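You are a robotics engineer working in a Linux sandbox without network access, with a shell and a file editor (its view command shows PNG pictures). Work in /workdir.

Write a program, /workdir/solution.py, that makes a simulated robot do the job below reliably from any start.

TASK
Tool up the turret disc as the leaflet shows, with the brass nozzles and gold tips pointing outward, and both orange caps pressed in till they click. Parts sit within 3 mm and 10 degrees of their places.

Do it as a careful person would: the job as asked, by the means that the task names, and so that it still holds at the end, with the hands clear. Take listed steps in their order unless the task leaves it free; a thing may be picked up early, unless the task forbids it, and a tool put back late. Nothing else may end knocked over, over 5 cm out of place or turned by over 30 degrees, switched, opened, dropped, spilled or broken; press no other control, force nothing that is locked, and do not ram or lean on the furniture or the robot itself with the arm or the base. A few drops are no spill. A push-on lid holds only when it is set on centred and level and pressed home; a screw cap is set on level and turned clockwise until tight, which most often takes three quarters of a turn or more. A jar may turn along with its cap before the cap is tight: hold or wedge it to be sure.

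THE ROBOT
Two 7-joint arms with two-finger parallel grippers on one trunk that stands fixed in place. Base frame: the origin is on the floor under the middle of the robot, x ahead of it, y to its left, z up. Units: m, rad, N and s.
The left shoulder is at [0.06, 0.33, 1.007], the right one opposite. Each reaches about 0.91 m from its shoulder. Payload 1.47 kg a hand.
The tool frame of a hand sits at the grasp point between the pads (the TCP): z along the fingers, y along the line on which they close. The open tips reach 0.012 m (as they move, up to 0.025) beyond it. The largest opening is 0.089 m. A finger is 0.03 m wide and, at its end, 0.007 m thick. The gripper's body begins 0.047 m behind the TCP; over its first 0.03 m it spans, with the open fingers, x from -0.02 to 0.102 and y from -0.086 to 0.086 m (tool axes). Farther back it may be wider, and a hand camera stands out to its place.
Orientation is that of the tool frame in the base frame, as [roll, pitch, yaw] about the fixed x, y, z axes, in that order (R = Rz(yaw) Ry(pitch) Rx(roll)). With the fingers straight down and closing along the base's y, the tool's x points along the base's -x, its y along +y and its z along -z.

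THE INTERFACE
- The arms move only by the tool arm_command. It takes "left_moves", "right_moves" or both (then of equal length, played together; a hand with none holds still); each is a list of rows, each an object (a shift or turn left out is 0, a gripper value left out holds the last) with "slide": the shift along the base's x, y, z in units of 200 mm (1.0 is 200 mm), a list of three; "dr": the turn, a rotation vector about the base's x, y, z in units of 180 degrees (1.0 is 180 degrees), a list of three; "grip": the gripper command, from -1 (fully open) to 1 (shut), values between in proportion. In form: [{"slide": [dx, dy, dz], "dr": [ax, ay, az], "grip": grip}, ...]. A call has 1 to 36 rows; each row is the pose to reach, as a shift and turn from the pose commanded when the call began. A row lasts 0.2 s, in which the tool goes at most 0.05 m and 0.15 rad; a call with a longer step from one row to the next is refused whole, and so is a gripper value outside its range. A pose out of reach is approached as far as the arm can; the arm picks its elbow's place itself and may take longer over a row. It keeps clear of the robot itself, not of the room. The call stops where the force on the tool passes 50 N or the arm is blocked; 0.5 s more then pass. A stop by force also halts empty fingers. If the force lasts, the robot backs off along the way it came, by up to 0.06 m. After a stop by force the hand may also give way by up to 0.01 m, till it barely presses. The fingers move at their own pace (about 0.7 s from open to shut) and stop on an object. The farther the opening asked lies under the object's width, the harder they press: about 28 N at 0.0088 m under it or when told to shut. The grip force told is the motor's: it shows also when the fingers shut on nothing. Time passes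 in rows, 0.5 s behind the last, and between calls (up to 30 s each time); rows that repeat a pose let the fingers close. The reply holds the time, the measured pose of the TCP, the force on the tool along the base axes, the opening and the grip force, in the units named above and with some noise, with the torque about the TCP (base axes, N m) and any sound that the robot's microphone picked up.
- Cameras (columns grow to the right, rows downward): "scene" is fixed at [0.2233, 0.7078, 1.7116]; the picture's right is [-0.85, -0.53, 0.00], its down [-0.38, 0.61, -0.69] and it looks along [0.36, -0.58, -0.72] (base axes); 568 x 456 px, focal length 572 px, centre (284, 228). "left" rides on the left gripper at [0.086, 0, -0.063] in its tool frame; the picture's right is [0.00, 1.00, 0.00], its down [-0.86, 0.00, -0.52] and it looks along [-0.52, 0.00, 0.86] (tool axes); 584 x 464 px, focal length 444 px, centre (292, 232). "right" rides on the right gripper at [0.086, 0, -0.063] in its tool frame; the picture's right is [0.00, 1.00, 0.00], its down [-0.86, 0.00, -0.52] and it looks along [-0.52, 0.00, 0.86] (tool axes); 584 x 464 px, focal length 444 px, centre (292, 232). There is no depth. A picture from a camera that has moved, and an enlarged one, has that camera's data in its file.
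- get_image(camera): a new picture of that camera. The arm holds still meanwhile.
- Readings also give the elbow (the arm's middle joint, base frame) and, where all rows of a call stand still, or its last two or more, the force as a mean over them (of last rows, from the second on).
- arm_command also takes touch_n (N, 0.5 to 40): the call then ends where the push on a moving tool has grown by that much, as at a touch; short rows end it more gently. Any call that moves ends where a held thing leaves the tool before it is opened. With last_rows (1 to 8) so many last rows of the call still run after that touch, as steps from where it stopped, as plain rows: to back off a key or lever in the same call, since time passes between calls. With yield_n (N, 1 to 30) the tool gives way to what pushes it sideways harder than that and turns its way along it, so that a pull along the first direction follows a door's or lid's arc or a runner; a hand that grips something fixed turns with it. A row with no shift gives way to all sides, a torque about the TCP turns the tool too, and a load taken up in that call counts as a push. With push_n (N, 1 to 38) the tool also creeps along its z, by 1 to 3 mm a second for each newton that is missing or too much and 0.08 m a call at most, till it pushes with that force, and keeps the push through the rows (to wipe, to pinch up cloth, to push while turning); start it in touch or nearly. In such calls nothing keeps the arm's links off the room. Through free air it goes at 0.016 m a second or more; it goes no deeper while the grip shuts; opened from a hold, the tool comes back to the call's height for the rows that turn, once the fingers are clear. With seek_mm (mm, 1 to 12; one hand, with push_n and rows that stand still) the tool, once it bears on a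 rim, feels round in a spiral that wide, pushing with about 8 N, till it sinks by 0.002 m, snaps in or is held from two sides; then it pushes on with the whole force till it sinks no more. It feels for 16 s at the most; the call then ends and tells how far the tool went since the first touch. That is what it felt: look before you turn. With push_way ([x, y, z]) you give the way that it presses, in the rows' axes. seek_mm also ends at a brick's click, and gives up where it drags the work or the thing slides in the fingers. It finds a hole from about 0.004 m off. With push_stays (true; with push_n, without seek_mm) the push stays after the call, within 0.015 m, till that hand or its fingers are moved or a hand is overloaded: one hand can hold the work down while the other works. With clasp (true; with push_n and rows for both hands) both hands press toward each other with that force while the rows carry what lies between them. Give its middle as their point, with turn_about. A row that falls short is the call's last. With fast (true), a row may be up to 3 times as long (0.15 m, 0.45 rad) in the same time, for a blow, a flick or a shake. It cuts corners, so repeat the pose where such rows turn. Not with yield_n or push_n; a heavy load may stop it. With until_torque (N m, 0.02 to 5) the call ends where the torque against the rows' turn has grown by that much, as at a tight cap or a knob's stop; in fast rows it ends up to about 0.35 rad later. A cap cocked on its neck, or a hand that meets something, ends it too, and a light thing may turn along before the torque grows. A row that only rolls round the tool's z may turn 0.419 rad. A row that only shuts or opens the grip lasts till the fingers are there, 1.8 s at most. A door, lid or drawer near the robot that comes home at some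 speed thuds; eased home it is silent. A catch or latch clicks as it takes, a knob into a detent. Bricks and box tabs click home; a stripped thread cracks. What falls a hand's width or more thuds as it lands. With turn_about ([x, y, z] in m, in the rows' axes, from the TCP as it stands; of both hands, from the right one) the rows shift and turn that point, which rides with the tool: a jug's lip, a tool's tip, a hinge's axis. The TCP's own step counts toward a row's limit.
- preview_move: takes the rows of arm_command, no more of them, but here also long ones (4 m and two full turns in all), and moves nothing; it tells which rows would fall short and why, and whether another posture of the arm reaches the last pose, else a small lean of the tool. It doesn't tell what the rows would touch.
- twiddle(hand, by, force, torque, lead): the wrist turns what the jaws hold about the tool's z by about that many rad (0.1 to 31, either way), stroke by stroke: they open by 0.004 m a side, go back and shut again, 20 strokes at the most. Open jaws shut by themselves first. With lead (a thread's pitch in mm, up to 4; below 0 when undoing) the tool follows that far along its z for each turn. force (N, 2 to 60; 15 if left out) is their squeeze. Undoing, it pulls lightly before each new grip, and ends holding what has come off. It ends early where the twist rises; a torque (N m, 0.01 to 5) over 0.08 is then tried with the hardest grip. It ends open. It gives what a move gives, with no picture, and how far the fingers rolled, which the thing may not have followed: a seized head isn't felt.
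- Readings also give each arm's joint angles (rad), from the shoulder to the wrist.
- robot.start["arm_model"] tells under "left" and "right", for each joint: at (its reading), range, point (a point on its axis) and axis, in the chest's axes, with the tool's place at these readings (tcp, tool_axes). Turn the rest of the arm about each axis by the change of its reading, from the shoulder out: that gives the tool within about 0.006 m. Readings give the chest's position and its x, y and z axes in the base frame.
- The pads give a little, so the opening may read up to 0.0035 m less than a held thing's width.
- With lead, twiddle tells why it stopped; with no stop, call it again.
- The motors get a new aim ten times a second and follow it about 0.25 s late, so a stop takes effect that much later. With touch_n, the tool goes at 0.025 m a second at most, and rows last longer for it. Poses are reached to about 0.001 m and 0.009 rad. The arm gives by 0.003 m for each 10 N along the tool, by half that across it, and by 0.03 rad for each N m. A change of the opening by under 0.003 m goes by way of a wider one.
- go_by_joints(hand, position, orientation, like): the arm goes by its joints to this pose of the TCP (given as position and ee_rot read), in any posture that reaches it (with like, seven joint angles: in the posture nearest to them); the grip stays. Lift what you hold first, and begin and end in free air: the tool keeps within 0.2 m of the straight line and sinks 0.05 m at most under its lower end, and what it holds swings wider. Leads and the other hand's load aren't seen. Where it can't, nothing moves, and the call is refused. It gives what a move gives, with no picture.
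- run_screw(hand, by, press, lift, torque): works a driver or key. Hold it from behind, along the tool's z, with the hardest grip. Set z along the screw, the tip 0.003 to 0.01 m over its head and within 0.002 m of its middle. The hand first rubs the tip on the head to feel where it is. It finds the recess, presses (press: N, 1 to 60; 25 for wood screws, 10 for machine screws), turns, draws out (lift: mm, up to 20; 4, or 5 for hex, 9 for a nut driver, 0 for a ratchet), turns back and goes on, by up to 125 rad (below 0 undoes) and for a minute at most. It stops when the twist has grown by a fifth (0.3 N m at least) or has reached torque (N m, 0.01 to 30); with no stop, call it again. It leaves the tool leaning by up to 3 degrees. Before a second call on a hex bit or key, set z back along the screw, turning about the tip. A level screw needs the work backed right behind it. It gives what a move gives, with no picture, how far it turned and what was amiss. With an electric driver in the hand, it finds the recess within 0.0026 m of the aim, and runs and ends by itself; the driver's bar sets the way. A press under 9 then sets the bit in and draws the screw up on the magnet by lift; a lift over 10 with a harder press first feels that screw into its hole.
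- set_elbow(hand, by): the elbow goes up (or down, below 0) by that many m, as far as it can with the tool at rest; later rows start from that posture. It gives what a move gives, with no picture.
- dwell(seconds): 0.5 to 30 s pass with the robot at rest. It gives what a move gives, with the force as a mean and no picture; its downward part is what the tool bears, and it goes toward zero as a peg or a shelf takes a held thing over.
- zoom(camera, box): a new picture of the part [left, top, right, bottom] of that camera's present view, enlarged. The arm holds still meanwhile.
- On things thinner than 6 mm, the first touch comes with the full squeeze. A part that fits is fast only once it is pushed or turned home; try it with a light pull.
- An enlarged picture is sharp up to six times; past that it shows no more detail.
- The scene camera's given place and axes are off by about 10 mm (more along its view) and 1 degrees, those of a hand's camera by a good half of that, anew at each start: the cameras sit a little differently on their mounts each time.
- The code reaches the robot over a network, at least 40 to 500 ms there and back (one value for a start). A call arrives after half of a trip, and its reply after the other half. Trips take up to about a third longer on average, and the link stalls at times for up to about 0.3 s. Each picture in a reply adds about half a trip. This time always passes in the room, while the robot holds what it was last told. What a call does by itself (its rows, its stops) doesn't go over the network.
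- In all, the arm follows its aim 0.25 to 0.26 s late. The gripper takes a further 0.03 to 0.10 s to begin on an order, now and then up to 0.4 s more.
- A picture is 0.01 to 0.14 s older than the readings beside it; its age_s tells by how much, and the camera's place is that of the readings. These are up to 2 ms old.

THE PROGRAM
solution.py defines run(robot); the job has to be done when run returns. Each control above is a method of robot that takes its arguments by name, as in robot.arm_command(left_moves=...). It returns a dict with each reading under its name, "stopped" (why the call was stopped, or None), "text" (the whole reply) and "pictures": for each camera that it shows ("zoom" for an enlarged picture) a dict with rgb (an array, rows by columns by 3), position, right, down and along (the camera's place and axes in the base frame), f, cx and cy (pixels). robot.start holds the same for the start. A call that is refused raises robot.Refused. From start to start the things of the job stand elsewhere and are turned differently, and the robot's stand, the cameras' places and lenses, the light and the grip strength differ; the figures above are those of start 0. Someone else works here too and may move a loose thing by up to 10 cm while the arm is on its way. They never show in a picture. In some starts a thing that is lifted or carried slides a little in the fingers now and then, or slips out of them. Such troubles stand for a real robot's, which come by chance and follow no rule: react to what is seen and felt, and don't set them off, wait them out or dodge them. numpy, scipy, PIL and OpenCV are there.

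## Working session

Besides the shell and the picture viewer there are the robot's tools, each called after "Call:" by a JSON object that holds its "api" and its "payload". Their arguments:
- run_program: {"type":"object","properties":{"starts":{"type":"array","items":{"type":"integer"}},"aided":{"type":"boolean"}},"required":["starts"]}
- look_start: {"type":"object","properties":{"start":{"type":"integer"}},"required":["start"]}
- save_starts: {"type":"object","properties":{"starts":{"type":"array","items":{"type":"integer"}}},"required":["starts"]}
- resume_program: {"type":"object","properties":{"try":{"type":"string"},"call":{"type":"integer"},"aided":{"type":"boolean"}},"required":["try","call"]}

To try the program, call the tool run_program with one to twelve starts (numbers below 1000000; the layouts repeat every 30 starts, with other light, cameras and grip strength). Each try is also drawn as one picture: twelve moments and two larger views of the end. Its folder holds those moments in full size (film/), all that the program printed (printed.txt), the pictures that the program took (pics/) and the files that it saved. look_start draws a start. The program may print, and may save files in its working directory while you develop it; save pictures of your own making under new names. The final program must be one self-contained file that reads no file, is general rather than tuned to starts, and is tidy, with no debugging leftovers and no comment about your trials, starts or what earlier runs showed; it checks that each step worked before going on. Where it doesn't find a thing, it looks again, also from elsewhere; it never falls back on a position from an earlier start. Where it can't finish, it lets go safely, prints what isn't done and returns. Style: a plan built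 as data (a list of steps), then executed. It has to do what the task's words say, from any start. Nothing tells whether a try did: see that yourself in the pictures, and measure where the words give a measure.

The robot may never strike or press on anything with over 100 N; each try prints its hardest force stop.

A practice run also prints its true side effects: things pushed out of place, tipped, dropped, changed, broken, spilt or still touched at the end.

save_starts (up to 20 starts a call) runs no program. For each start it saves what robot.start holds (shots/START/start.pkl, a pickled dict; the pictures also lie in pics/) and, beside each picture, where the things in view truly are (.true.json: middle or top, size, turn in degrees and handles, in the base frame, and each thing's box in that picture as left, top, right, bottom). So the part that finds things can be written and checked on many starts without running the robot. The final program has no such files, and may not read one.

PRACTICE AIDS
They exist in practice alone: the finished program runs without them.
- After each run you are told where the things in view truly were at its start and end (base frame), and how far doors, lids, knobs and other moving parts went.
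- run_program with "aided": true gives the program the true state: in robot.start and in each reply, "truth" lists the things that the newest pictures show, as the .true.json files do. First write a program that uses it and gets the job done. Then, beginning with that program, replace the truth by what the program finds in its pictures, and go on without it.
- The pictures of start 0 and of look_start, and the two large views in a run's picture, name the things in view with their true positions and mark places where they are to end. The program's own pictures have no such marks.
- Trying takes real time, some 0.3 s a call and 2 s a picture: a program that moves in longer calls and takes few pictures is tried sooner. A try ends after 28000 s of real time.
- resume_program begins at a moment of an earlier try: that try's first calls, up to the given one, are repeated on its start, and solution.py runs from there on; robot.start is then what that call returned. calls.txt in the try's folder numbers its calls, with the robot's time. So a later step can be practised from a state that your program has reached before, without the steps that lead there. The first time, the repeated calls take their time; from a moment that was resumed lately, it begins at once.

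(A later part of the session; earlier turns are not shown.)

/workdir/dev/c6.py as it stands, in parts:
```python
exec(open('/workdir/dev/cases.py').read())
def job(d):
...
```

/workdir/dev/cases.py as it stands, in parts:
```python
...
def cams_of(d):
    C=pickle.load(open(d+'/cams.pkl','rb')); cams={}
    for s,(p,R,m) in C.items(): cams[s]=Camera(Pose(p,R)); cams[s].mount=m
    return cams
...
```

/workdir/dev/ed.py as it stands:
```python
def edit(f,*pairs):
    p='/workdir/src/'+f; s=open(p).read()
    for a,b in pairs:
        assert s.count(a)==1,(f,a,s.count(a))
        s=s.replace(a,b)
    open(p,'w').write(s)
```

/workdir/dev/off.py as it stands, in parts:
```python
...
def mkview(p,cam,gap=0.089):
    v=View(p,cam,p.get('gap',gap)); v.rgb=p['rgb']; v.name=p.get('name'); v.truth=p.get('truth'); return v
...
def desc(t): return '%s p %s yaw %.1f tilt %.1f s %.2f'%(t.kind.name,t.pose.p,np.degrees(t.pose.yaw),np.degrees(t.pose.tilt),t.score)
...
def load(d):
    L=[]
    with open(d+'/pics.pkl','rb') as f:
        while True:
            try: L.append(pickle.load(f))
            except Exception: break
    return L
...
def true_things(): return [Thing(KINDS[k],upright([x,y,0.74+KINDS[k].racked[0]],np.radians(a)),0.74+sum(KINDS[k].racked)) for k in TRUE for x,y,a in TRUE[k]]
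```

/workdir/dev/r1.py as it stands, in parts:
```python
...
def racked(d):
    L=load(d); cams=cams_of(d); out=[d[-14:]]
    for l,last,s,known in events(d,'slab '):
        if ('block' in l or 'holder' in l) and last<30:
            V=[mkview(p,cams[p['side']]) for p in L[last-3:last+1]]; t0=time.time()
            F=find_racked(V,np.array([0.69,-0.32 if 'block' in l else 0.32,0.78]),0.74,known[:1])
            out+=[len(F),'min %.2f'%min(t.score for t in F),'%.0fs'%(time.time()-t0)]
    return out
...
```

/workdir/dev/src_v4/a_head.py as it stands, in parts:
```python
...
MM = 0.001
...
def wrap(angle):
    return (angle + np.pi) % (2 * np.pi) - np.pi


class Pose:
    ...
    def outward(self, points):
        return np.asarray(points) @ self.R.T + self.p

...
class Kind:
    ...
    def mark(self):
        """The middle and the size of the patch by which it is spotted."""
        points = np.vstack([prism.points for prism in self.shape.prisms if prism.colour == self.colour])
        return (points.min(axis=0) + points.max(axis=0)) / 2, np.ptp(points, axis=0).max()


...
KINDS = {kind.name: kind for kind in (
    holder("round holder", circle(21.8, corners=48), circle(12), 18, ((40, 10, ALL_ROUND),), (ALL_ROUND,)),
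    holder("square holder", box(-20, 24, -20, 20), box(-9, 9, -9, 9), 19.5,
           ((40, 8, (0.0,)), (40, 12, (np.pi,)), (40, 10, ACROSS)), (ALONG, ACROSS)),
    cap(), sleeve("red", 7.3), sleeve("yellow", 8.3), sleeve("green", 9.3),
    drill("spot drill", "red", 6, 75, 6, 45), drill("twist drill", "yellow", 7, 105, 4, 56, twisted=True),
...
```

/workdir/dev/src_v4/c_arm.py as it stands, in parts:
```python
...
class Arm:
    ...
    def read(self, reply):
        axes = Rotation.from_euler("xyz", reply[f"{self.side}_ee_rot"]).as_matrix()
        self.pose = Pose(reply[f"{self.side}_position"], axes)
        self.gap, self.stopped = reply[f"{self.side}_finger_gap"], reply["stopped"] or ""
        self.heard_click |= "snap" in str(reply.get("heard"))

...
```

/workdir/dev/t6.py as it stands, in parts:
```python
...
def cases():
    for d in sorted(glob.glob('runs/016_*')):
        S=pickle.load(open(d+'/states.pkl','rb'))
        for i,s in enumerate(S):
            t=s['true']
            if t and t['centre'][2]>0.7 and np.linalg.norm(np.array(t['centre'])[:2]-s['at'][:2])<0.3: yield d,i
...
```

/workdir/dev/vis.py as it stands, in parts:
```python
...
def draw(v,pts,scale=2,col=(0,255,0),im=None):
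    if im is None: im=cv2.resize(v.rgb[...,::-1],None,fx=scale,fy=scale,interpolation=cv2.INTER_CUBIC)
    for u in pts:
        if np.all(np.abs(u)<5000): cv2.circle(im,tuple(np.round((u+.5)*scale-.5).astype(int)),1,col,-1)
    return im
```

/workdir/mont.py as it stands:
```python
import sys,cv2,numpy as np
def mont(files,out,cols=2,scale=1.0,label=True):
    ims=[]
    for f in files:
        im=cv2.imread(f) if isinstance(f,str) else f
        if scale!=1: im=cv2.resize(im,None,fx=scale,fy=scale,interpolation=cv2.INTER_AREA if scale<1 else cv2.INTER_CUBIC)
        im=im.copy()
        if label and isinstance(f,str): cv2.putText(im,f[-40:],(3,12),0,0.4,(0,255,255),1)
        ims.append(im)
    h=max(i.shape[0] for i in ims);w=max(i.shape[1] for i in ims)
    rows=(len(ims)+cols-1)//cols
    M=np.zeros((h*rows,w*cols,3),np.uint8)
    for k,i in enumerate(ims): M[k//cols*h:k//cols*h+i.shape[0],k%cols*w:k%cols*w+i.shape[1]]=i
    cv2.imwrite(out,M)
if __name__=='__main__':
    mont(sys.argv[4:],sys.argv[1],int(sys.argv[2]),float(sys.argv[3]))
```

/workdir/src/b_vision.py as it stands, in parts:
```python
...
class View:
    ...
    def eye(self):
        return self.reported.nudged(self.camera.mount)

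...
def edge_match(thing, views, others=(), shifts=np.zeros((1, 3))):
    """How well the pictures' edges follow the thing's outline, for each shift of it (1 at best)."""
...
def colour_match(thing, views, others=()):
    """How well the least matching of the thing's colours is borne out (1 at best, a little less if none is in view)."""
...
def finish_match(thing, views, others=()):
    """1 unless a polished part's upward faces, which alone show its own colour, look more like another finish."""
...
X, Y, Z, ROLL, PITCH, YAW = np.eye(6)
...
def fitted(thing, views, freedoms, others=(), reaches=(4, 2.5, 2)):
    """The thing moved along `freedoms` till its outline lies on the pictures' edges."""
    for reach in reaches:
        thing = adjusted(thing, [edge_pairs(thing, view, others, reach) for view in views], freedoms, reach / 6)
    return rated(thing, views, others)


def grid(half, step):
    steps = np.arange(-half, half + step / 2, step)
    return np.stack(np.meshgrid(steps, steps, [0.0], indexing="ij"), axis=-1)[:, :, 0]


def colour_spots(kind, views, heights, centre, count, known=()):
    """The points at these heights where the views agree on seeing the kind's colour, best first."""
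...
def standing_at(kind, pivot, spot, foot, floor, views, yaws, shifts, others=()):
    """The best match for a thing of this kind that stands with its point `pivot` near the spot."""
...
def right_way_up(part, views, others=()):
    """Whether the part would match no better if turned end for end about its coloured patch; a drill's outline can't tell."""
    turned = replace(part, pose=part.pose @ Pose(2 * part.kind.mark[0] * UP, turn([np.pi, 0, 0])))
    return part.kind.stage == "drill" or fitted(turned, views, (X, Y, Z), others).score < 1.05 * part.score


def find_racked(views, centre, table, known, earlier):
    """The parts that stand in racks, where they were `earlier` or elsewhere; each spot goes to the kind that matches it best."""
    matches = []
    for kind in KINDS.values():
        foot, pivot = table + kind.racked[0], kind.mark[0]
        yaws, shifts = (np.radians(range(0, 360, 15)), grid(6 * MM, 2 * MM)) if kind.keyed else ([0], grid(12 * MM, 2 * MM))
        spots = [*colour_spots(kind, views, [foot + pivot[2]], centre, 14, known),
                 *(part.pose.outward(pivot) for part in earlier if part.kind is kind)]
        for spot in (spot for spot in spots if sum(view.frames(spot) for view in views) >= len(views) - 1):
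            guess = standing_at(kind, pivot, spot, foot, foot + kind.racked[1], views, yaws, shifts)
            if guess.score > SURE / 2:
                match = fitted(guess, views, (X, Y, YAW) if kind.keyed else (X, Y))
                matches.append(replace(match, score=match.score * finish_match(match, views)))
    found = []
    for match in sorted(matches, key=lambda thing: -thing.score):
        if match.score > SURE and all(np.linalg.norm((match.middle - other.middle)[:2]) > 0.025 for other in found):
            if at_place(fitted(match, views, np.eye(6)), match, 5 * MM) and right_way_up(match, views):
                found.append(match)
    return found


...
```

```bash
cd /workdir; cut -c1-220 runs/027_start66/log.txt | head -120
```

```text
  #1 3.6 go_by_ l n=0  p [0.4997, 0.3799, 1.0519] F [-0.3, 0.3, -0.1] gap 0.0891 q [-0.32, -0.39, 0.16, 2.29, 0.15, 0.9, -0.23]  
  #2 7.3 go_by_ r n=0  p [0.4996, -0.3806, 1.0524] F [-0.4, 0.7, -0.1] gap 0.0889 q [-0.33, -0.39, 0.17, 2.29, 0.16, 0.9, -0.24]  
  #3 11.6 arm_co l n=18  p [0.6041, 0.0197, 1.0792] F [-0.2, -0.3, -0.1] gap 0.0891 q [0.01, 0.13, 0.53, 1.79, -0.11, 0.7, 0.08]  
  #4 pic 000 left
  #5 13.6 arm_co l n=5  p [0.6039, 0.107, 1.0774] F [0.0, 0.7, -0.1] gap 0.0891 q [-0.08, -0.02, 0.46, 1.96, 0.02, 0.66, -0.02]  
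  #6 pic 001 left
  #7 16.1 arm_co l n=8  p [0.6075, -0.067, 1.0782] F [-0.1, -1.0, -0.2] gap 0.0891 q [0.12, 0.34, 0.6, 1.56, -0.29, 0.76, 0.18]  
  #8 pic 002 left
  #9 25.0 arm_co l n=11  p [0.6206, 0.0223, 0.9958] F [0.1, -0.2, -0.4] gap 0.0891 q [0.0, 0.25, 0.53, 1.9, -0.25, 0.49, 0.16]  
  #10 pic 003 left
  #11 27.7 arm_co l n=9  p [0.589, 0.0412, 0.952] F [-0.1, -0.8, 0.5] gap 0.0891 q [0.17, 0.17, 0.26, 2.26, -0.55, -0.05, 0.46]  
  #12 pic 004 left
  #13 33.0 arm_co l n=22  p [0.6523, -0.0142, 0.9691] F [-1.0, 0.2, 0.5] gap 0.0891 q [0.12, 0.93, 0.78, 0.84, -0.41, 1.47, -1.23]  
  #14 pic 005 left
  #15 37.9 arm_co l n=20  p [0.6797, -0.0096, 0.9586] F [-0.1, -0.5, -0.4] gap 0.0891 q [0.27, 0.84, 0.46, 0.93, -0.36, 1.3, 0.14]  
  #16 pic 006 left
  #17 42.8 arm_co l n=20  p [0.6663, 0.0167, 0.9704] F [0.6, 0.5, 0.8] gap 0.0891 q [0.45, 0.83, 0.2, 0.85, -0.36, 1.46, 1.52]  
  #18 pic 007 left
  #19 55.0 arm_co l n=21  p [0.4998, 0.3804, 1.0522] F [0.4, 0.7, 0.0] gap 0.0891 q [0.01, -0.39, -0.13, 2.3, -0.02, 0.88, -0.11]  
  #20 56.2 go_by_ l n=0  p [0.5, 0.3795, 1.0522] F [-0.7, -0.9, 0.9] gap 0.0891 q [-0.34, -0.39, 0.18, 2.29, 0.15, 0.9, -0.23]  
  #21 60.7 arm_co r n=19  p [0.6242, -0.019, 0.9992] F [-0.3, 0.3, -0.6] gap 0.0889 q [0.05, 0.26, 0.49, 1.87, -0.24, 0.5, 0.16]  
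  #22 pic 008 right
  #23 63.4 arm_co r n=9  p [0.592, -0.0376, 0.9558] F [0.2, -0.4, -0.8] gap 0.0889 q [0.18, 0.17, 0.26, 2.24, -0.49, -0.04, 0.41]  
  #24 pic 009 right
  #25 68.8 arm_co r n=22  p [0.6552, 0.0175, 0.9733] F [-0.4, -0.1, -0.1] gap 0.0889 q [0.17, 0.96, 0.74, 0.75, -0.39, 1.51, -1.25]  
  #26 pic 010 right
  #27 73.7 arm_co r n=20  p [0.6839, 0.0131, 0.9623] F [0.0, -0.6, 0.1] gap 0.0889 q [0.3, 0.88, 0.44, 0.85, -0.35, 1.34, 0.13]  
  #28 pic 011 right
  #29 78.6 arm_co r n=20  p [0.6714, -0.0134, 0.9735] F [-0.5, -0.1, 0.4] gap 0.0889 q [0.47, 0.89, 0.2, 0.74, -0.36, 1.52, 1.51]  
  #30 pic 012 right
slab base plate p [ 0.6594 -0.0008  0.7393] yaw 0.2 tilt 0.0 s 0.46 
  #31 99.1 arm_co r n=18  p [0.706, -0.3974, 1.0033] F [-0.3, 0.4, 0.3] gap 0.0889 q [-0.12, 0.67, 0.05, 1.0, -0.06, 1.47, 1.3]  
  #32 pic 013 right
  #33 104.0 arm_co r n=20  p [0.7281, -0.3187, 1.0142] F [-0.2, -0.4, -0.2] gap 0.0889 q [-0.21, 0.54, 0.33, 1.25, -0.2, 1.17, 0.11]  
  #34 pic 014 right
  #35 106.8 arm_co r n=10  p [0.6107, -0.3192, 1.0246] F [0.4, -0.7, 0.0] gap 0.0889 q [-0.33, -0.15, 0.36, 2.34, 0.13, 0.25, -0.09]  
  #36 pic 015 right
  #37 112.4 arm_co r n=23  p [0.7032, -0.2425, 1.0048] F [0.6, -0.3, -1.0] gap 0.0889 q [-0.14, 0.71, 0.48, 0.98, -0.27, 1.49, -1.16]  
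  #38 pic 016 right
slab tool block p [ 0.6705 -0.3202  0.7393] yaw 0.4 tilt 0.0 s 0.62 
loose yellow sleeve p [ 0.5857 -0.3961  0.7493] yaw 0.0 tilt 0.0 s 0.87 TRUE [-0.7  1.1  0.7] -90.0 0 (0 0)
loose green sleeve p [ 0.5843 -0.2455  0.7493] yaw 0.0 tilt 0.0 s 0.86 TRUE [0.7 0.5 0.7] -90.0 0 (0 0)
loose red sleeve p [ 0.5848 -0.321   0.7493] yaw 0.0 tilt 0.0 s 0.85 TRUE [0.2 1.  0.7] -90.0 0 (0 0)
loose chamfering tool p [ 0.6698 -0.3202  0.7473] yaw -178.0 tilt 0.0 s 0.70 TRUE [-0.4  0.4  0.4] -180.0 0 (-178 0)
loose twist drill p [ 0.7553 -0.3198  0.7473] yaw 0.0 tilt 0.0 s 0.66 TRUE [-0.3 -0.2  0.2] -90.0 0 (0 0)
loose roughing tool p [ 0.6703 -0.3958  0.7473] yaw -179.5 tilt 0.0 s 0.65 TRUE [-0.8  0.9  0.4] -180.0 0 (-180 0)
loose spot drill p [ 0.7549 -0.2446  0.7473] yaw 0.0 tilt 0.0 s 0.57 TRUE [ 0.  -0.4  0.2] -90.0 0 (0 0)
loose reamer p [ 0.7556 -0.3947  0.7473] yaw 0.0 tilt 0.0 s 0.51 TRUE [-0.6 -0.3  0.7] -90.0 0 (0 0)
  #39 137.9 arm_co r n=23  p [0.4997, -0.3802, 1.0527] F [-0.1, 0.0, -0.4] gap 0.0889 q [-0.49, -0.41, 0.31, 2.29, 0.23, 0.91, -0.29]  
  #40 138.9 go_by_ r n=0  p [0.5002, -0.3799, 1.052] F [-0.1, -0.3, -0.1] gap 0.0889 q [-0.37, -0.39, 0.21, 2.29, 0.17, 0.9, -0.24]  
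  #41 143.9 arm_co l n=22  p [0.7044, 0.3968, 1.0017] F [0.3, -0.5, -0.2] gap 0.0891 q [-0.19, 0.67, 0.18, 1.01, -0.15, 1.46, 1.34]  
  #42 pic 017 left
  #43 148.8 arm_co l n=20  p [0.7286, 0.3205, 1.0106] F [0.5, 0.7, 0.4] gap 0.0891 q [-0.3, 0.56, 0.47, 1.26, -0.28, 1.16, 0.15]  
  #44 pic 018 left
  #45 151.8 arm_co l n=10  p [0.611, 0.3233, 1.021] F [0.3, -0.3, 0.9] gap 0.0891 q [-0.47, -0.15, 0.5, 2.34, 0.23, 0.24, -0.18]  
  #46 pic 019 left
  #47 157.2 arm_co l n=23  p [0.7023, 0.2449, 1.0007] F [-0.9, -0.4, -0.1] gap 0.0891 q [-0.2, 0.72, 0.58, 1.0, -0.34, 1.49, -1.13]  
  #48 pic 020 left
slab holder tray p [0.6403 0.3204 0.7393] yaw 0.4 tilt 0.0 s 0.91 
slab cap tray p [0.8005 0.3215 0.7393] yaw 0.3 tilt 0.0 s 0.93 
loose cap p [0.8001 0.3562 0.7473] yaw 0.0 tilt 0.0 s 0.86 TRUE [-0.1 -1.2  0.7] 180.0 0 (0 0)
loose cap p [0.8006 0.2861 0.7473] yaw 0.0 tilt 0.0 s 0.85 TRUE [-0.6 68.9  0.7] 180.0 0 (0 0)
loose round holder p [0.5982 0.2398 0.7473] yaw 89.8 tilt 0.0 s 0.81 TRUE [-0.2  0.2  0.7] 90.0 0 (90 0)
loose square holder p [0.5978 0.3197 0.7473] yaw -89.8 tilt 0.0 s 0.79 TRUE [-0.8  0.3  0.7] -90.0 0 (-90 0)
loose round holder p [0.6828 0.3204 0.7473] yaw 1.6 tilt 0.0 s 0.78 TRUE [-0.8 -0.4  0.7] 0.0 0 (2 0)
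loose round holder p [0.5971 0.4    0.7473] yaw -179.6 tilt 0.0 s 0.78 TRUE [-0.1  0.   0.7] -180.0 0 (-180 0)
loose square holder p [0.6821 0.4005 0.7473] yaw -179.5 tilt 0.0 s 0.76 TRUE [-0.1 -0.5  0.7] -180.0 0 (-179 0)
loose square holder p [0.6835 0.2401 0.7473] yaw -179.8 tilt 0.0 s 0.76 TRUE [-1.5 -0.1  0.7] -180.0 0 (-180 0)
loose yellow sleeve p [ 0.5857 -0.3961  0.7493] yaw 0.0 tilt 0.0 s 0.87 TRUE [-0.7  1.1  0.7] -90.0 0 (0 0)
loose green sleeve p [ 0.5843 -0.2455  0.7493] yaw 0.0 tilt 0.0 s 0.86 TRUE [0.7 0.5 0.7] -90.0 0 (0 0)
loose red sleeve p [ 0.5848 -0.321   0.7493] yaw 0.0 tilt 0.0 s 0.85 TRUE [0.2 1.  0.7] -90.0 0 (0 0)
loose chamfering tool p [ 0.6698 -0.3202  0.7473] yaw -178.0 tilt 0.0 s 0.70 TRUE [-0.4  0.4  0.4] -180.0 0 (-178 0)
loose twist drill p [ 0.7553 -0.3198  0.7473] yaw 0.0 tilt 0.0 s 0.66 TRUE [-0.3 -0.2  0.2] -90.0 0 (0 0)
loose roughing tool p [ 0.6703 -0.3958  0.7473] yaw -179.5 tilt 0.0 s 0.65 TRUE [-0.8  0.9  0.4] -180.0 0 (-180 0)
loose spot drill p [ 0.7549 -0.2446  0.7473] yaw 0.0 tilt 0.0 s 0.57 TRUE [ 0.  -0.4  0.2] -90.0 0 (0 0)
loose reamer p [ 0.7556 -0.3947  0.7473] yaw 0.0 tilt 0.0 s 0.51 TRUE [-0.6 -0.3  0.7] -90.0 0 (0 0)
  #49 177.2 arm_co l n=24  p [0.7268, 0.3142, 1.0016] F [0.5, 0.1, 1.2] gap 0.0891 q [-0.05, 0.79, 0.18, 0.8, -0.15, 1.55, 1.02]  
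  #50 179.5 arm_co l n=8  p [0.7316, 0.3248, 1.0009] F [-1.0, -0.1, 0.1] gap 0.0891 q [-0.03, 0.83, 0.11, 0.73, -0.11, 1.58, 1.33]  
  #51 pic 021 left
  #52 184.5 arm_co l n=20  p [0.7784, 0.2513, 1.0112] F [-1.0, -0.4, 0.2] gap 0.0891 q [-0.01, 0.87, 0.31, 0.71, -0.25, 1.38, 0.08]  
  #53 pic 022 left
  #54 187.4 arm_co l n=10  p [0.7015, 0.2596, 1.0218] F [0.0, -0.1, -0.1] gap 0.0891 q [-0.33, 0.18, 0.45, 1.99, -0.22, 0.29, 0.16]  
  #55 pic 023 left
  #56 192.9 arm_co l n=23  p [0.7154, 0.1882, 1.0011] F [0.3, 0.6, 0.3] gap 0.0891 q [-0.03, 0.88, 0.58, 0.73, -0.4, 1.61, -1.16]  
  #57 pic 024 left
slab holder tray p [0.6401 0.3202 0.7393] yaw 0.4 tilt 0.0 s 0.87 
slab cap tray p [0.8001 0.3212 0.7393] yaw 0.3 tilt 0.0 s 0.91 
loose cap p [0.8001 0.2856 0.7473] yaw 0.0 tilt 0.0 s 0.88 TRUE [-0.1 69.4  0.7] 180.0 0 (0 0)
loose cap p [0.7998 0.3561 0.7473] yaw 0.0 tilt 0.0 s 0.87 TRUE [ 0.2 -1.1  0.7] 180.0 0 (0 0)
loose round holder p [0.5977 0.2397 0.7473] yaw 89.9 tilt 0.0 s 0.84 TRUE [0.3 0.3 0.7] 90.0 0 (90 0)
loose square holder p [0.5973 0.3197 0.7473] yaw -89.6 tilt 0.0 s 0.80 TRUE [-0.4  0.3  0.7] -90.0 0 (-90 0)
loose square holder p [0.6829 0.2401 0.7473] yaw -179.8 tilt 0.0 s 0.78 TRUE [-0.9 -0.1  0.7] -180.0 0 (-180 0)
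loose round holder p [0.6823 0.3202 0.7473] yaw 1.3 tilt 0.0 s 0.75 TRUE [-0.3 -0.2  0.7] 0.0 0 (1 0)
loose square holder p [0.6819 0.4004 0.7473] yaw -179.9 tilt 0.0 s 0.74 TRUE [ 0.1 -0.4  0.7] -180.0 0 (-180 0)
loose round holder p [0.5971 0.4    0.7473] yaw -179.6 tilt 0.0 s 0.78 TRUE [-0.1  0.   0.7] -180.0 0 (-180 0)
loose yellow sleeve p [ 0.5857 -0.3961  0.7493] yaw 0.0 tilt 0.0 s 0.87 TRUE [-0.7  1.1  0.7] -90.0 0 (0 0)
loose green sleeve p [ 0.5843 -0.2455  0.7493] yaw 0.0 tilt 0.0 s 0.86 TRUE [0.7 0.5 0.7] -90.0 0 (0 0)
loose red sleeve p [ 0.5848 -0.321   0.7493] yaw 0.0 tilt 0.0 s 0.85 TRUE [0.2 1.  0.7] -90.0 0 (0 0)
loose chamfering tool p [ 0.6698 -0.3202  0.7473] yaw -178.0 tilt 0.0 s 0.70 TRUE [-0.4  0.4  0.4] -180.0 0 (-178 0)
loose twist drill p [ 0.7553 -0.3198  0.7473] yaw 0.0 tilt 0.0 s 0.66 TRUE [-0.3 -0.2  0.2] -90.0 0 (0 0)
loose roughing tool p [ 0.6703 -0.3958  0.7473] yaw -179.5 tilt 0.0 s 0.65 TRUE [-0.8  0.9  0.4] -180.0 0 (-180 0)
loose spot drill p [ 0.7549 -0.2446  0.7473] yaw 0.0 tilt 0.0 s 0.57 TRUE [ 0.  -0.4  0.2] -90.0 0 (0 0)
loose reamer p [ 0.7556 -0.3947  0.7473] yaw 0.0 tilt 0.0 s 0.51 TRUE [-0.6 -0.3  0.7] -90.0 0 (0 0)
  #58 212.0 arm_co l n=24  p [0.5009, 0.38, 1.0527] F [-0.1, 0.1, -0.2] gap 0.0891 q [-0.63, -0.42, 0.43, 2.28, 0.3, 0.92, -0.35]  
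  #59 213.2 go_by_ l n=0  p [0.4998, 0.38, 1.0525] F [0.9, 1.0, -0.5] gap 0.0891 q [-0.36, -0.39, 0.2, 2.29, 0.17, 0.9, -0.25]  
  #60 218.0 arm_co r n=21  p [0.7296, -0.3239, 1.0037] F [-0.5, -0.6, -0.1] gap 0.0889 q [-0.09, 0.83, 0.26, 0.74, -0.22, 1.58, 1.37]  
  #61 pic 025 right
  #62 223.0 arm_co r n=20  p [0.7764, -0.2492, 1.0143] F [0.0, 0.5, 0.0] gap 0.0889 q [-0.06, 0.87, 0.44, 0.73, -0.35, 1.39, 0.12]  
  #63 pic 026 right
  #64 226.0 arm_co r n=10  p [0.7017, -0.2592, 1.024] F [0.9, 0.4, -0.3] gap 0.0889 q [-0.45, 0.2, 0.57, 1.98, -0.29, 0.3, 0.21]  
  #65 pic 027 right
  #66 231.6 arm_co r n=23  p [0.7125, -0.1871, 1.0027] F [-0.2, -0.3, -0.4] gap 0.0889 q [-0.07, 0.87, 0.68, 0.77, -0.48, 1.6, -1.12]  
  #67 pic 028 right
slab tool block p [ 0.6712 -0.3203  0.7393] yaw 0.4 tilt 0.0 s 0.63 
loose green sleeve p [ 0.5844 -0.2459  0.7493] yaw 0.0 tilt 0.0 s 0.83 TRUE [0.6 0.9 0.7] -90.0 0 (0 0)
loose red sleeve p [ 0.5851 -0.3215  0.7493] yaw 0.0 tilt 0.0 s 0.82 TRUE [-0.1  1.5  0.7] -90.0 0 (0 0)
loose yellow sleeve p [ 0.5861 -0.3968  0.7493] yaw 0.0 tilt 0.0 s 0.81 TRUE [-1.1  1.8  0.7] -90.0 0 (0 0)
loose twist drill p [ 0.7558 -0.3202  0.7473] yaw 0.0 tilt 0.0 s 0.68 TRUE [-0.8  0.2  0.2] -90.0 0 (0 0)
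loose chamfering tool p [ 0.6706 -0.3209  0.7473] yaw -179.3 tilt 0.0 s 0.66 TRUE [-1.1  0.9  0.4] -180.0 0 (-179 0)
loose roughing tool p [ 0.6712 -0.3957  0.7473] yaw -178.2 tilt 0.0 s 0.66 TRUE [-1.7  0.9  0.4] -180.0 0 (-178 0)
```

```bash
cd /workdir; grep -n -E "finishing|stray|EXC" runs/027_start66/log.txt | cut -c1-200 | head -30; echo; grep -n -E "yellow|stray|EXC|held|seated|down|seek" runs/027_start72/log.txt | cut -c1-200 | sed -n 1,80p; cat dev/cases.py; cat dev/off.py
```

```text
473:stray [620.4  68.3 779.3] finishing tool p [ 0.6216 -0.0096  0.9486] yaw 93.7 tilt 144.1 s 0.09 TRUE [  66.3 -238.6 -124. ] -180.0 0 (94 144)
483:stray [620.4   0.5 779.3] finishing tool p [ 0.6105 -0.1782  0.8138] yaw 16.4 tilt 138.6 s 0.30 TRUE [ 23.5 -53.5   4.6] -180.0 0 (16 139)
496:stray close finishing tool p [ 0.669  -0.2446  0.7452] yaw -179.8 tilt 1.1 s 0.63 TRUE [-0.2  0.   2.4] -180.0 0 (-180 1)
497:errand ===== finishing tool at station 5 right [ 0.669  -0.2446  0.7452] tilt 1 head 180 lean 16 glean 15 spare 22 gcost 0.0 w 17.0

42:loose yellow sleeve p [ 0.5849 -0.3957  0.7496] yaw 0.0 tilt 0.0 s 0.92 TRUE [0.1 0.7 0.4] -90.0 0 (0 0)
71:loose yellow sleeve p [ 0.5849 -0.3957  0.7496] yaw 0.0 tilt 0.0 s 0.92 TRUE [0.1 0.7 0.4] -90.0 0 (0 0)
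91:down [-0.  -0.1  5.4]
92:  #59 212.7 arm_co l n=2 {'push_n': 12, 'seek_mm': 4, 'push_way': [0, 0, -1]} p [0.5681, -0.0007, 0.8355] F [-0.9, 0.0, -2.0] gap 0.0436 q [0.35, 0.49, 0.29, 1.86, -0.53, 0.64, 1.02] stopped in row
93:seek [-0.1 -0.2  5.3]
97:seated d [ 0.5 -0.  -0.1] rot [0.  0.  0.7] s 0.73 TRUE [-0.7 -0.4  0.5] -179.0 0 (-179 0)
110:down [0.5 0.2 0.1]
114:seated d [0.1 0.6 0.1] rot [0.  0.  0.3] s 0.82 TRUE [-0.2 -0.1  0.3] 135.0 0 (135 0)
127:down [ 0.  -0.1 -0.1]
131:seated d [-0.4  0.2  0.1] rot [ 0.  0. -1.] s 0.74 TRUE [-0.4 -0.4  0.3] 45.0 0 (44 0)
146:down [ 0.3  0.2 27.8]
147:  #101 325.4 arm_co l n=2 {'push_n': 12, 'seek_mm': 4, 'push_way': [0, 0, -1]} p [0.7495, -0.0007, 0.8311] F [-1.7, 1.7, -0.2] gap 0.0400 q [0.58, 1.01, -0.18, 1.02, -0.02, 0.81, 0.52] stopped in 
148:seek [ 0.7 -0.3  0.3]
152:seated d [ 0.1  0.2 -0. ] rot [ 0.   0.  -0.1] s 0.75 TRUE [-0.3  0.2  0.4] 0.0 0 (-0 0)
163:  #113 350.8 arm_co l n=6  p [0.6804, 0.3208, 0.8551] F [-0.2, 0.6, -0.3] gap 0.0000 q [-0.19, 0.44, 0.2, 1.92, 0.08, 0.46, -0.42] stopped in row 6 (left hand): the held thing left the tool; the c
164:EXC Retry the left arm did not get there (stopped in row 6 (left hand): the held thing left the tool; the commanded pose is now the measured one)
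182:loose yellow sleeve p [ 0.5849 -0.3957  0.7496] yaw 0.0 tilt 0.0 s 0.92 TRUE [0.1 0.7 0.4] -90.0 0 (0 0)
202:down [-0.1 -0.2  0.2]
206:seated d [-0.2  0.3  0.1] rot [ 0.   0.  -3.2] s 0.70 TRUE [ 0.3 -0.2  0.3] -48.0 0 (-48 0)
221:down [ 0.5 -0.1  0.1]
225:seated d [-0.1  0.2  0. ] rot [0.  0.  0.1] s 0.83 TRUE [-0.1 -0.6  0.4] -135.0 0 (-135 0)
239:down [ 0.8 -0.1 -0. ]
244:seated d [ 0.4 -0.  -0.1] rot [0. 0. 0.] s 0.87 TRUE [-0.5  0.5  0.5] 130.0 0 (90 0)
258:down [ 0.8 -0.6  1.3]
263:seated d [ 0.5 -0.1 -0.1] rot [0. 0. 0.] s 0.89 TRUE [-0.7  0.6  0.5] 160.0 0 (-90 0)
277:down [ 0.1 -0.1 -0.1]
281:seated d [ 0.4 -0.6 -0.1] rot [0. 0. 0.] s 0.95 TRUE [-0.6  0.2  0.5] -70.0 0 (-180 0)
282:errand ===== yellow sleeve at station 4 right [ 0.5849 -0.3957  0.7496] tilt 0 head -10 lean 20 glean 20 spare 22 gcost 0.2 w 28.0
292:  #204 573.9 arm_co r n=24  p [0.5913, -0.369, 0.9239] F [0.7, 1.8, -0.4] gap 0.0000 q [-0.32, 0.05, 0.25, 2.24, -0.08, 0.51, 0.12] stopped in row 10 (right hand): the held thing left the tool; th
293:EXC Retry the right arm did not get there (stopped in row 10 (right hand): the held thing left the tool; the commanded pose is now the measured one)
311:loose yellow sleeve p [ 0.601  -0.4031  0.7496] yaw 0.0 tilt 0.0 s 0.47 TRUE [-9.   4.1 13.4] -121.0 57 (0 0)
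312:errand ===== yellow sleeve at station 4 right [ 0.601  -0.4031  0.7496] tilt 0 head 0 lean 20 glean 20 spare 22 gcost 0.2 w 27.9
325:down [-0.1  0.5 -2.2]
329:seated d [-0.  -0.4  0.1] rot [0. 0. 0.] s 0.28 TRUE [-9.8 -3.8 15.4] -63.0 95 (45 0)
342:seated d [-0.2  0.1  0.9] rot [0. 0. 0.] s 0.16 TRUE [-9.6 -4.3 14.5] -63.0 95 (45 0)
343:EXC Retry it does not sit at its place
360:stray [723.8  63.2 779.6] yellow sleeve p [0.6978 0.0525 0.8431] yaw 87.5 tilt 95.0 s 0.63 TRUE [-0.2 -0.8 -0.5] -63.0 95 (88 95)
369:stray close yellow sleeve p [0.6983 0.0524 0.8424] yaw 118.0 tilt 95.1 s 0.63 TRUE [-0.8 -0.6  0.2] -63.0 95 (118 95)
370:errand ===== yellow sleeve at station 4 right [0.6983 0.0524 0.8424] tilt 95 head 24 lean 25 glean 120 spare 22 gcost 0.3 w 21.7
391:held d [0.2 0.  0.3] rot [-65.9 -83.5 -16.5] s 0.74 TRUE [-0.9  0.4  0.4] -39.0 81 (-20 81)
392:errand ===== yellow sleeve at station 4 left [0.6196 0.0122 1.0513] tilt 64 head 4 lean 60 glean 20 spare 22 gcost 0.2 w 28.1
417:held d [-1.1 -0.5 -0.4] rot [35.9 75.6 63.9] s 0.65 TRUE [-0.3 -0.2  0.8] -31.0 52 (143 53)
422:down [-0.1 -0.4  0.2]
426:seated d [ 1.1 -0.3 -0.2] rot [0. 0. 0.] s 0.94 TRUE [-0.9  0.1  0.6] -14.0 0 (45 0)
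439:down [ 0.1  0.1 -0.1]
443:seated d [-0.5 -0.5  0.1] rot [0. 0. 0.] s 0.91 TRUE [0.6 0.6 0.3] -115.0 0 (-45 0)
456:down [0.  0.1 0.1]
460:seated d [ 0.1 -0.8  0.1] rot [0. 0. 0.] s 0.54 TRUE [-0.3  0.4 -0.2] -50.0 0 (-180 0)
473:down [ 0.9 -0.6 -0.2]
477:seated d [ 0.3 -0.6  0. ] rot [0. 0. 0.] s 0.60 TRUE [-0.1  0.4 -0.1] -55.0 0 (45 0)
491:down [ 0.4  0.5 -0.1]
495:seated d [ 0.8 -0.4 -0.1] rot [0. 0. 0.] s 0.63 TRUE [-0.7  0.5  0.5] -55.0 0 (-45 0)
509:down [ 0.5 -0.9  2. ]
510:  #370 1039.6 arm_co r n=2 {'push_n': 12, 'seek_mm': 4, 'push_way': [0, 0, -1]} p [0.6017, 0.0537, 0.8887] F [2.2, 10.3, 5.2] gap 0.0161 q [0.56, 0.7, 0.2, 1.31, -0.42, 1.12, 1.63]  
511:seek [ 0.4 -4.7  2.2]
515:seated d [ 0.2 -0.7 -0.2] rot [ 0.   0.  -1.2] s 0.58 TRUE [-0.2 -0.1  0.4] 137.0 0 (134 0)
531:down [ 0.9  0.2 -0. ]
535:seated d [ 0.5 -0.7 -0.1] rot [0.  0.  0.4] s 0.88 TRUE [-0.2  0.1  0.3] 0.0 0 (0 0)
548:down [-0.   0.6 22.8]
549:  #400 1134.6 arm_co r n=2 {'push_n': 12, 'seek_mm': 4, 'push_way': [0, 0, -1]} p [0.5978, -0.0609, 0.8857] F [9.9, 1.3, 5.7] gap 0.0161 q [-0.04, 0.4, 0.52, 1.92, -0.18, 0.61, -0.26]  
550:seek [-3.8 -1.8  0.3]
554:seated d [-0.4 -0.7  0.2] rot [0.  0.  0.7] s 0.70 TRUE [ 0.4  0.5 -0.1] -134.0 0 (-134 0)
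564:seated d [-0.1 -0.4 -0.8] rot [0.  0.  1.6] s 0.68 TRUE [-0.1 -0.   1.2] -179.0 0 (-178 0)
565:seated d [-0.6  0.2 -1.6] rot [0. 0. 2.] s 0.76 TRUE [0.5 0.3 2. ] 137.0 0 (137 0)
566:seated d [ 0.5 -0.2  0.3] rot [ 0.   0.  -0.7] s 0.85 TRUE [-0.3  0.   0.1] 45.0 0 (44 0)
567:seated d [ 0.4 -0.1 -0.6] rot [ 0.  0. -0.] s 0.79 TRUE [-0.6  0.5  1. ] 0.0 0 (0 0)
568:seated d [ 0.1 -0.2  0. ] rot [ 0.   0.  -1.2] s 0.67 TRUE [0.  0.3 0.4] -48.0 0 (-46 0)
569:seated d [-0.6 -0.6 -0.9] rot [0.  0.  0.9] s 0.76 TRUE [0.4 0.2 1.3] -134.0 0 (-134 0)
570:seated d [ 0.1  0.1 -0.4] rot [0. 0. 0.] s 0.87 TRUE [-0.3  0.4  0.9] 130.0 0 (90 0)
571:seated d [ 0.1 -0.2 -1.7] rot [0. 0. 0.] s 0.87 TRUE [ -0.4 180.7   2.1] 130.0 0 (-90 0)
572:seated d [-0.3 -0.8 -0.5] rot [0. 0. 0.] s 0.84 TRUE [0.1 0.3 0.9] -70.0 0 (-180 0)
573:seated d [ 0.4 -0.5  0.3] rot [0. 0. 0.] s 0.87 TRUE [-0.2  0.3  0.1] -15.0 0 (45 0)
574:seated d [ 0.4 -0.5 -0.3] rot [0. 0. 0.] s 0.82 TRUE [-0.3  0.6  0.7] -115.0 0 (-45 0)
575:seated d [-0.5 -1.  -0.5] rot [0. 0. 0.] s 0.59 TRUE [0.4 0.5 0.5] -50.0 0 (-180 0)
576:seated d [ 0.6 -0.5 -0.2] rot [0. 0. 0.] s 0.70 TRUE [-0.4  0.3  0.1] -55.0 0 (45 0)
577:seated d [ 0.3 -0.5 -0.7] rot [0. 0. 0.] s 0.57 TRUE [-0.2  0.5  1.1] -55.0 0 (-45 0)
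578:seated d [-0.1 -0.3 -0.3] rot [0.  0.  2.1] s 0.65 TRUE [ 0.4 -0.2  0.4] 137.0 0 (137 0)
579:seated d [ 0.7 -0.3 -0.4] rot [ 0.   0.  -0.2] s 0.63 TRUE [-0.4 -0.2  0.5] 0.0 0 (-0 0)
580:seated d [-0.5 -0.8 -0.5] rot [0.  0.  1.3] s 0.62 TRUE [0.4 0.7 0.6] -134.0 0 (-134 0)
exec(open('/workdir/dev/off.py').read())
import re, multiprocessing as mp
cv2.setNumThreads(1)
ALLK={**KINDS,'disc':DISC,'table':TABLE,'base plate':BASE_PLATE,**{k.name:k for k in RACKS}}
FURN=[Thing(ALLK[n],upright([*c,0.74])) for n,c in [('table',(0.66,0)),('holder tray',(0.64,0.32)),('cap tray',(0.8,0.32)),('tool block',(0.67,-0.32)),('base plate',(0.66,0))]]
def cams_of(d):
    C=pickle.load(open(d+'/cams.pkl','rb')); cams={}
    for s,(p,R,m) in C.items(): cams[s]=Camera(Pose(p,R)); cams[s].mount=m
    return cams
def old_cases():
    return [r for r in pickle.load(open('/workdir/dev/fallen.pkl','rb')) if r[2]]
def old_setup(d,i):
    d='/workdir/'+d
    S=pickle.load(open(d+'/states.pkl','rb')); s=S[i]; L=load(d); C=pickle.load(open(d+'/cams.pkl','rb'))
    cams={k:Camera(ON_HAND) for k in C}
    for k in C: cams[k].mount=C[k][2]
    V=[mkview(p,cams[p['side']]) for p in L[s['first']:s['first']+4]]
    known=[Thing(ALLK.get(n,DISC),Pose(p,R),f) for n,p,R,f in s['things']]+FURN
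    return s,V,known
def old_kind(c): return pickle.load(open('/workdir/'+c[0]+'/states.pkl','rb'))[c[1]]['kind']
def states(d):
    out=[]
    with open(d+'/states.pkl','rb') as f:
        while True:
            try: out.append(pickle.load(f))
            except Exception: return out
def events(d,tag):
    """log lines with this tag, with the number of the last picture and the state before"""
    S=states(d); last=None
    for l in open(d+'/log.txt'):
        m=re.search(r'pic (\d+)',l)
        if m: last=int(m[1])
        if l.startswith(tag):
            s=([S[0]]+[x for x in S if x["pic"]<=last])[-1]
            yield l.strip(),last,s,[Thing(ALLK[n],Pose(p,R),f) for n,p,R,f in s['things']]
import sys,pickle,time,glob
sys.path.insert(0,'/workdir')
from mont import mont
for f in sorted(glob.glob('/workdir/src/[a-z]_*.py')): exec(compile(open(f).read(),f,'exec'))
np.set_printoptions(precision=4,suppress=True,linewidth=200)
def mkview(p,cam,gap=0.089):
    v=View(p,cam,p.get('gap',gap)); v.rgb=p['rgb']; v.name=p.get('name'); v.truth=p.get('truth'); return v
def draw(v,things,scale=2,others=(),crop=None):
    im=cv2.resize(v.rgb[...,::-1],None,fx=scale,fy=scale,interpolation=cv2.INTER_CUBIC)
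    for t in things:
        for u in v.outline(t,[o for o in others if o is not t])[1]:
            c=np.round((u+.5)*scale-.5).astype(int); im[c[1]-1:c[1]+1,c[0]-1:c[0]+1]=(255,0,255)
    if crop:
        c=(v.pixels(things[0].middle)*scale).astype(int); im=cv2.getRectSubPix(im,(crop,crop),(float(c[0]),float(c[1])))
    return im
def desc(t): return '%s p %s yaw %.1f tilt %.1f s %.2f'%(t.kind.name,t.pose.p,np.degrees(t.pose.yaw),np.degrees(t.pose.tilt),t.score)
ON_HAND=Pose([0.086, 0, -0.063], Rotation.from_matrix(np.array([[0, -0.856, -0.517], [1, 0, 0], [0, -0.517, 0.856]])).as_matrix())
def load(d):
    L=[]
    with open(d+'/pics.pkl','rb') as f:
        while True:
            try: L.append(pickle.load(f))
            except Exception: break
    return L
TRUE={'round holder':[(0.5978,0.40,180),(0.5978,0.24,90),(0.6826,0.32,0)],'square holder':[(0.5978,0.32,-90),(0.6826,0.24,180),(0.6826,0.40,180)],'cap':[(0.8,0.285,0),(0.8,0.355,0)],
'red sleeve':[(0.585,-0.32,0)],'yellow sleeve':[(0.585,-0.395,0)],'green sleeve':[(0.585,-0.245,0)],'spot drill':[(0.755,-0.245,0)],'twist drill':[(0.755,-0.32,0)],'reamer':[(0.755,-0.395,0)],
'roughing tool':[(0.67,-0.395,180)],'finishing tool':[(0.67,-0.245,180)],'chamfering tool':[(0.67,-0.32,180)]}
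def true_things(): return [Thing(KINDS[k],upright([x,y,0.74+KINDS[k].racked[0]],np.radians(a)),0.74+sum(KINDS[k].racked)) for k in TRUE for x,y,a in TRUE[k]]
```

```bash
cd /workdir; export OMP_NUM_THREADS=1; cat > dev/u1.py <<'EOF'
exec(open('/workdir/dev/cases.py').read())
d='runs/027_start66'; L=load(d); C=cams_of(d)
V=[mkview(p,C[p['side']]) for p in L[13:17]]
kind=KINDS['finishing tool']; table=0.7393; centre=np.array([0.69,-0.32,0.78])
foot,pivot=table+kind.racked[0],kind.mark[0]
sp=colour_spots(kind,V,[foot+pivot[2]],centre,14,[])
print(sp)
T=[t for t in true_things() if t.kind is kind][0]
print('true pivot',T.pose.outward(pivot))
m=fitted(T,V,(X,Y,YAW)); print(desc(m),finish_match(m,V),edge_match(m,V),colour_match(m,V))
print(desc(fitted(m,V,np.eye(6))),right_way_up(m,V))
for s in sp:
    if np.linalg.norm(s-T.pose.outward(pivot))<0.03:
        g=standing_at(kind,pivot,s,foot,foot+kind.racked[1],V,np.radians(range(0,360,15)),grid(6*MM,2*MM)); print(desc(g))
for k in ('roughing tool','chamfering tool'):
    t=replace(T,kind=KINDS[k]); m=fitted(t,V,(X,Y,YAW)); print(desc(m),finish_match(m,V))
cv2.imwrite('/tmp/a.png',np.hstack([draw(v,[T],3,crop=450) for v in V]))
EOF
python dev/u1.py
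```

```text
[[ 0.65   -0.322   0.8226]
 [ 0.654  -0.4     0.8226]
 [ 0.65   -0.242   0.8226]
 [ 0.754  -0.248   0.8226]
 [ 0.68   -0.27    0.8226]
 [ 0.602  -0.378   0.8226]
 [ 0.752  -0.384   0.8226]
 [ 0.688  -0.338   0.8226]
 [ 0.578  -0.186   0.8226]
 [ 0.586  -0.444   0.8226]
 [ 0.756  -0.356   0.8226]
 [ 0.752  -0.32    0.8226]
 [ 0.562  -0.448   0.8226]
 [ 0.756  -0.284   0.8226]]
true pivot [ 0.6585 -0.245   0.8233]
finishing tool p [ 0.6695 -0.245   0.748 ] yaw -179.6 tilt 0.0 s 0.50 1.0 [0.5025] 1.0
finishing tool p [ 0.6689 -0.2447  0.7462] yaw -179.9 tilt 0.5 s 0.52 True
finishing tool p [ 0.6675 -0.244   0.7473] yaw 180.0 tilt 0.0 s 0.31
roughing tool p [ 0.6696 -0.2452  0.748 ] yaw -178.7 tilt 0.0 s 0.11 0.04761905
chamfering tool p [ 0.6695 -0.2451  0.748 ] yaw -179.0 tilt 0.0 s 0.00 0.04761905
```

View /tmp/a.png

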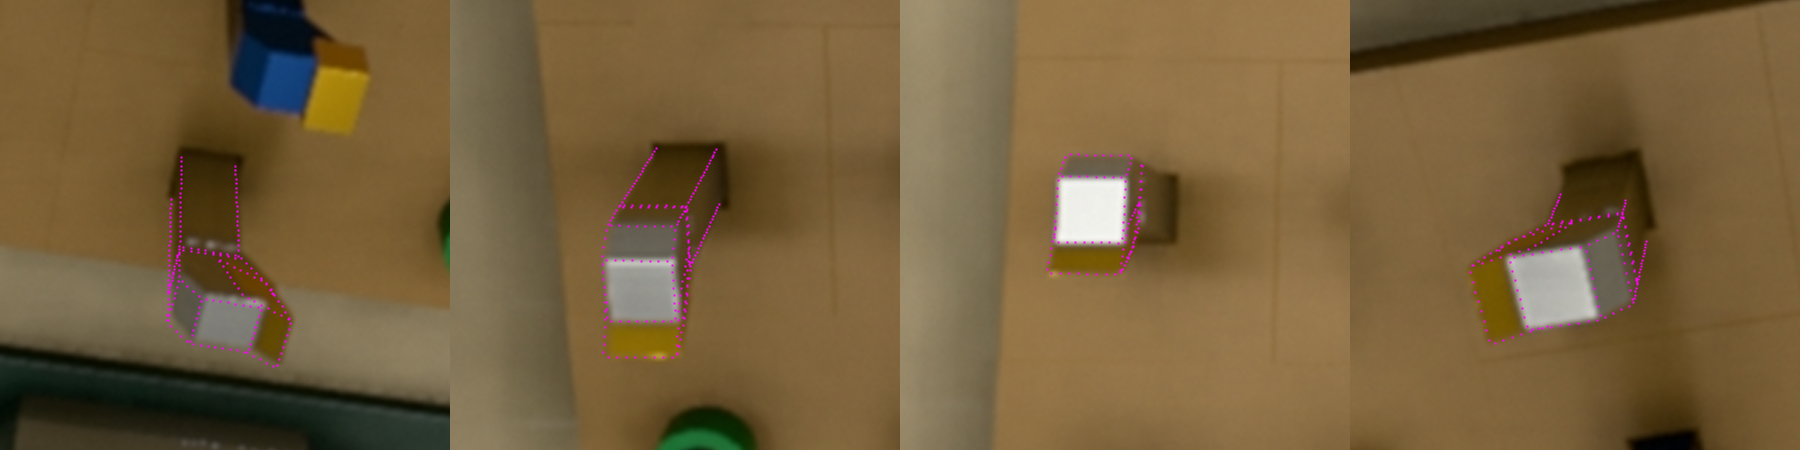

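```bash
cd /workdir; export OMP_NUM_THREADS=1; cp -r src dev/src_v5; cat > /tmp/e.py <<'EOF'
exec(open('/workdir/dev/ed.py').read())
edit('b_vision.py',
('''        yaws, shifts = (np.radians(range(0, 360, 15)), grid(6 * MM, 2 * MM)) if kind.keyed else ([0], grid(12 * MM, 2 * MM))
''','''        yaws = np.radians(range(0, 360, 15)) if kind.keyed else [0]
'''),
('foot + kind.racked[1], views, yaws, shifts)','foot + kind.racked[1], views, yaws, grid(12 * MM, 2 * MM))'))
EOF
python /tmp/e.py; cat dev/ed.py; cat dev/s1.py; cat > dev/u2.py <<'EOF'
exec(open('/workdir/dev/cases.py').read())
def one(d):
    try: L=load(d); C=cams_of(d)
    except Exception as e: return d+' nocams'
    out=d; t0=time.time()
    for idx,centre in ((13,[0.69,-0.32,0.78]),(17,[0.69,0.32,0.78])):
        P=L[idx:idx+4]
        if len({p['side'] for p in P})>1: return d+' odd'
        V=[mkview(p,C[p['side']]) for p in P]
        F=find_racked(V,np.array(centre),0.7395,[],[])
        T=[t for t in true_things() if np.sign(t.pose.p[1])==np.sign(centre[1])]
        miss=[t.kind.name for t in T if not any(f.kind is t.kind and np.linalg.norm(f.pose.p-t.pose.p)<0.004 and (not t.kind.keyed or abs(wrap(f.pose.yaw-t.pose.yaw))<0.15) for f in F)]
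        extra=[desc(f) for f in F if not any(f.kind is t.kind and np.linalg.norm(f.pose.p-t.pose.p)<0.004 for t in T)]
        out+=' | min %.2f miss %s extra %s'%(min(f.score for f in F),miss,extra)
    return out+' %.0fs'%(time.time()-t0)
with mp.Pool(2) as P:
    for r in P.imap(one,sorted(sum((glob.glob(g) for g in sys.argv[1:]),[]))): print(r,flush=True)
EOF
timeout 570 python dev/u2.py 'runs/027_*' 'runs/026_*'
```

```text
def edit(f,*pairs):
    p='/workdir/src/'+f; s=open(p).read()
    for a,b in pairs:
        assert s.count(a)==1,(f,a,s.count(a))
        s=s.replace(a,b)
    open(p,'w').write(s)
import re,glob,sys,collections,numpy as np
D=collections.defaultdict(list)
for d in sorted(sum((glob.glob(a) for a in sys.argv[1:]),[])):
    k=None
    for l in open(d+'/log.txt'):
        m=re.match(r'errand ===== (.*) at station',l)
        if m: k=m[1]
        m=re.match(r'(hover|seated|held) d \[(.*?)\] rot \[(.*?)\] s ([-\d.]+)',l)
        if m: D[m[1],k].append((float(m[4]),np.linalg.norm(np.array(m[2].split(),float)),np.abs(np.array(m[3].split(),float)).max()))
for k in sorted(D):
    a=np.array(D[k]); print(k,len(a),'s',np.sort(a[:,0])[:4],'med %.2f'%np.median(a[:,0]),'d max %.1f rot %.1f'%(a[:,1].max(),a[:,2].max()))
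runs/026_start42 nocams
runs/026_start43 | min 0.55 miss [] extra [] | min 0.76 miss [] extra [] 26s
runs/026_start44 nocams
runs/026_start45 nocams
runs/026_start46 nocams
runs/026_start47 nocams
runs/026_start48 nocams
runs/026_start49 nocams
runs/026_start60 | min 0.51 miss [] extra [] | min 0.77 miss [] extra [] 34s
runs/026_start61 nocams
runs/026_start62 nocamsmultiprocessing.pool.RemoteTraceback: 
"""
Traceback (most recent call last):
  File "/workdir/dev/u2.py", line 14, in one
    out+=' | min %.2f miss %s extra %s'%(min(f.score for f in F),miss,extra)
                                         ~~~^^^^^^^^^^^^^^^^^^^^
ValueError: min() iterable argument is empty
"""

The above exception was the direct cause of the following exception:

Traceback (most recent call last):
  File "/workdir/dev/u2.py", line 17, in <module>
    for r in P.imap(one,sorted(sum((glob.glob(g) for g in sys.argv[1:]),[]))): print(r,flush=True)
             ~~~~~~^^^^^^^^^^^^^^^^^^^^^^^^^^^^^^^^^^^^^^^^^^^^^^^^^^^^^^^^^^
ValueError: min() iterable argument is empty
```

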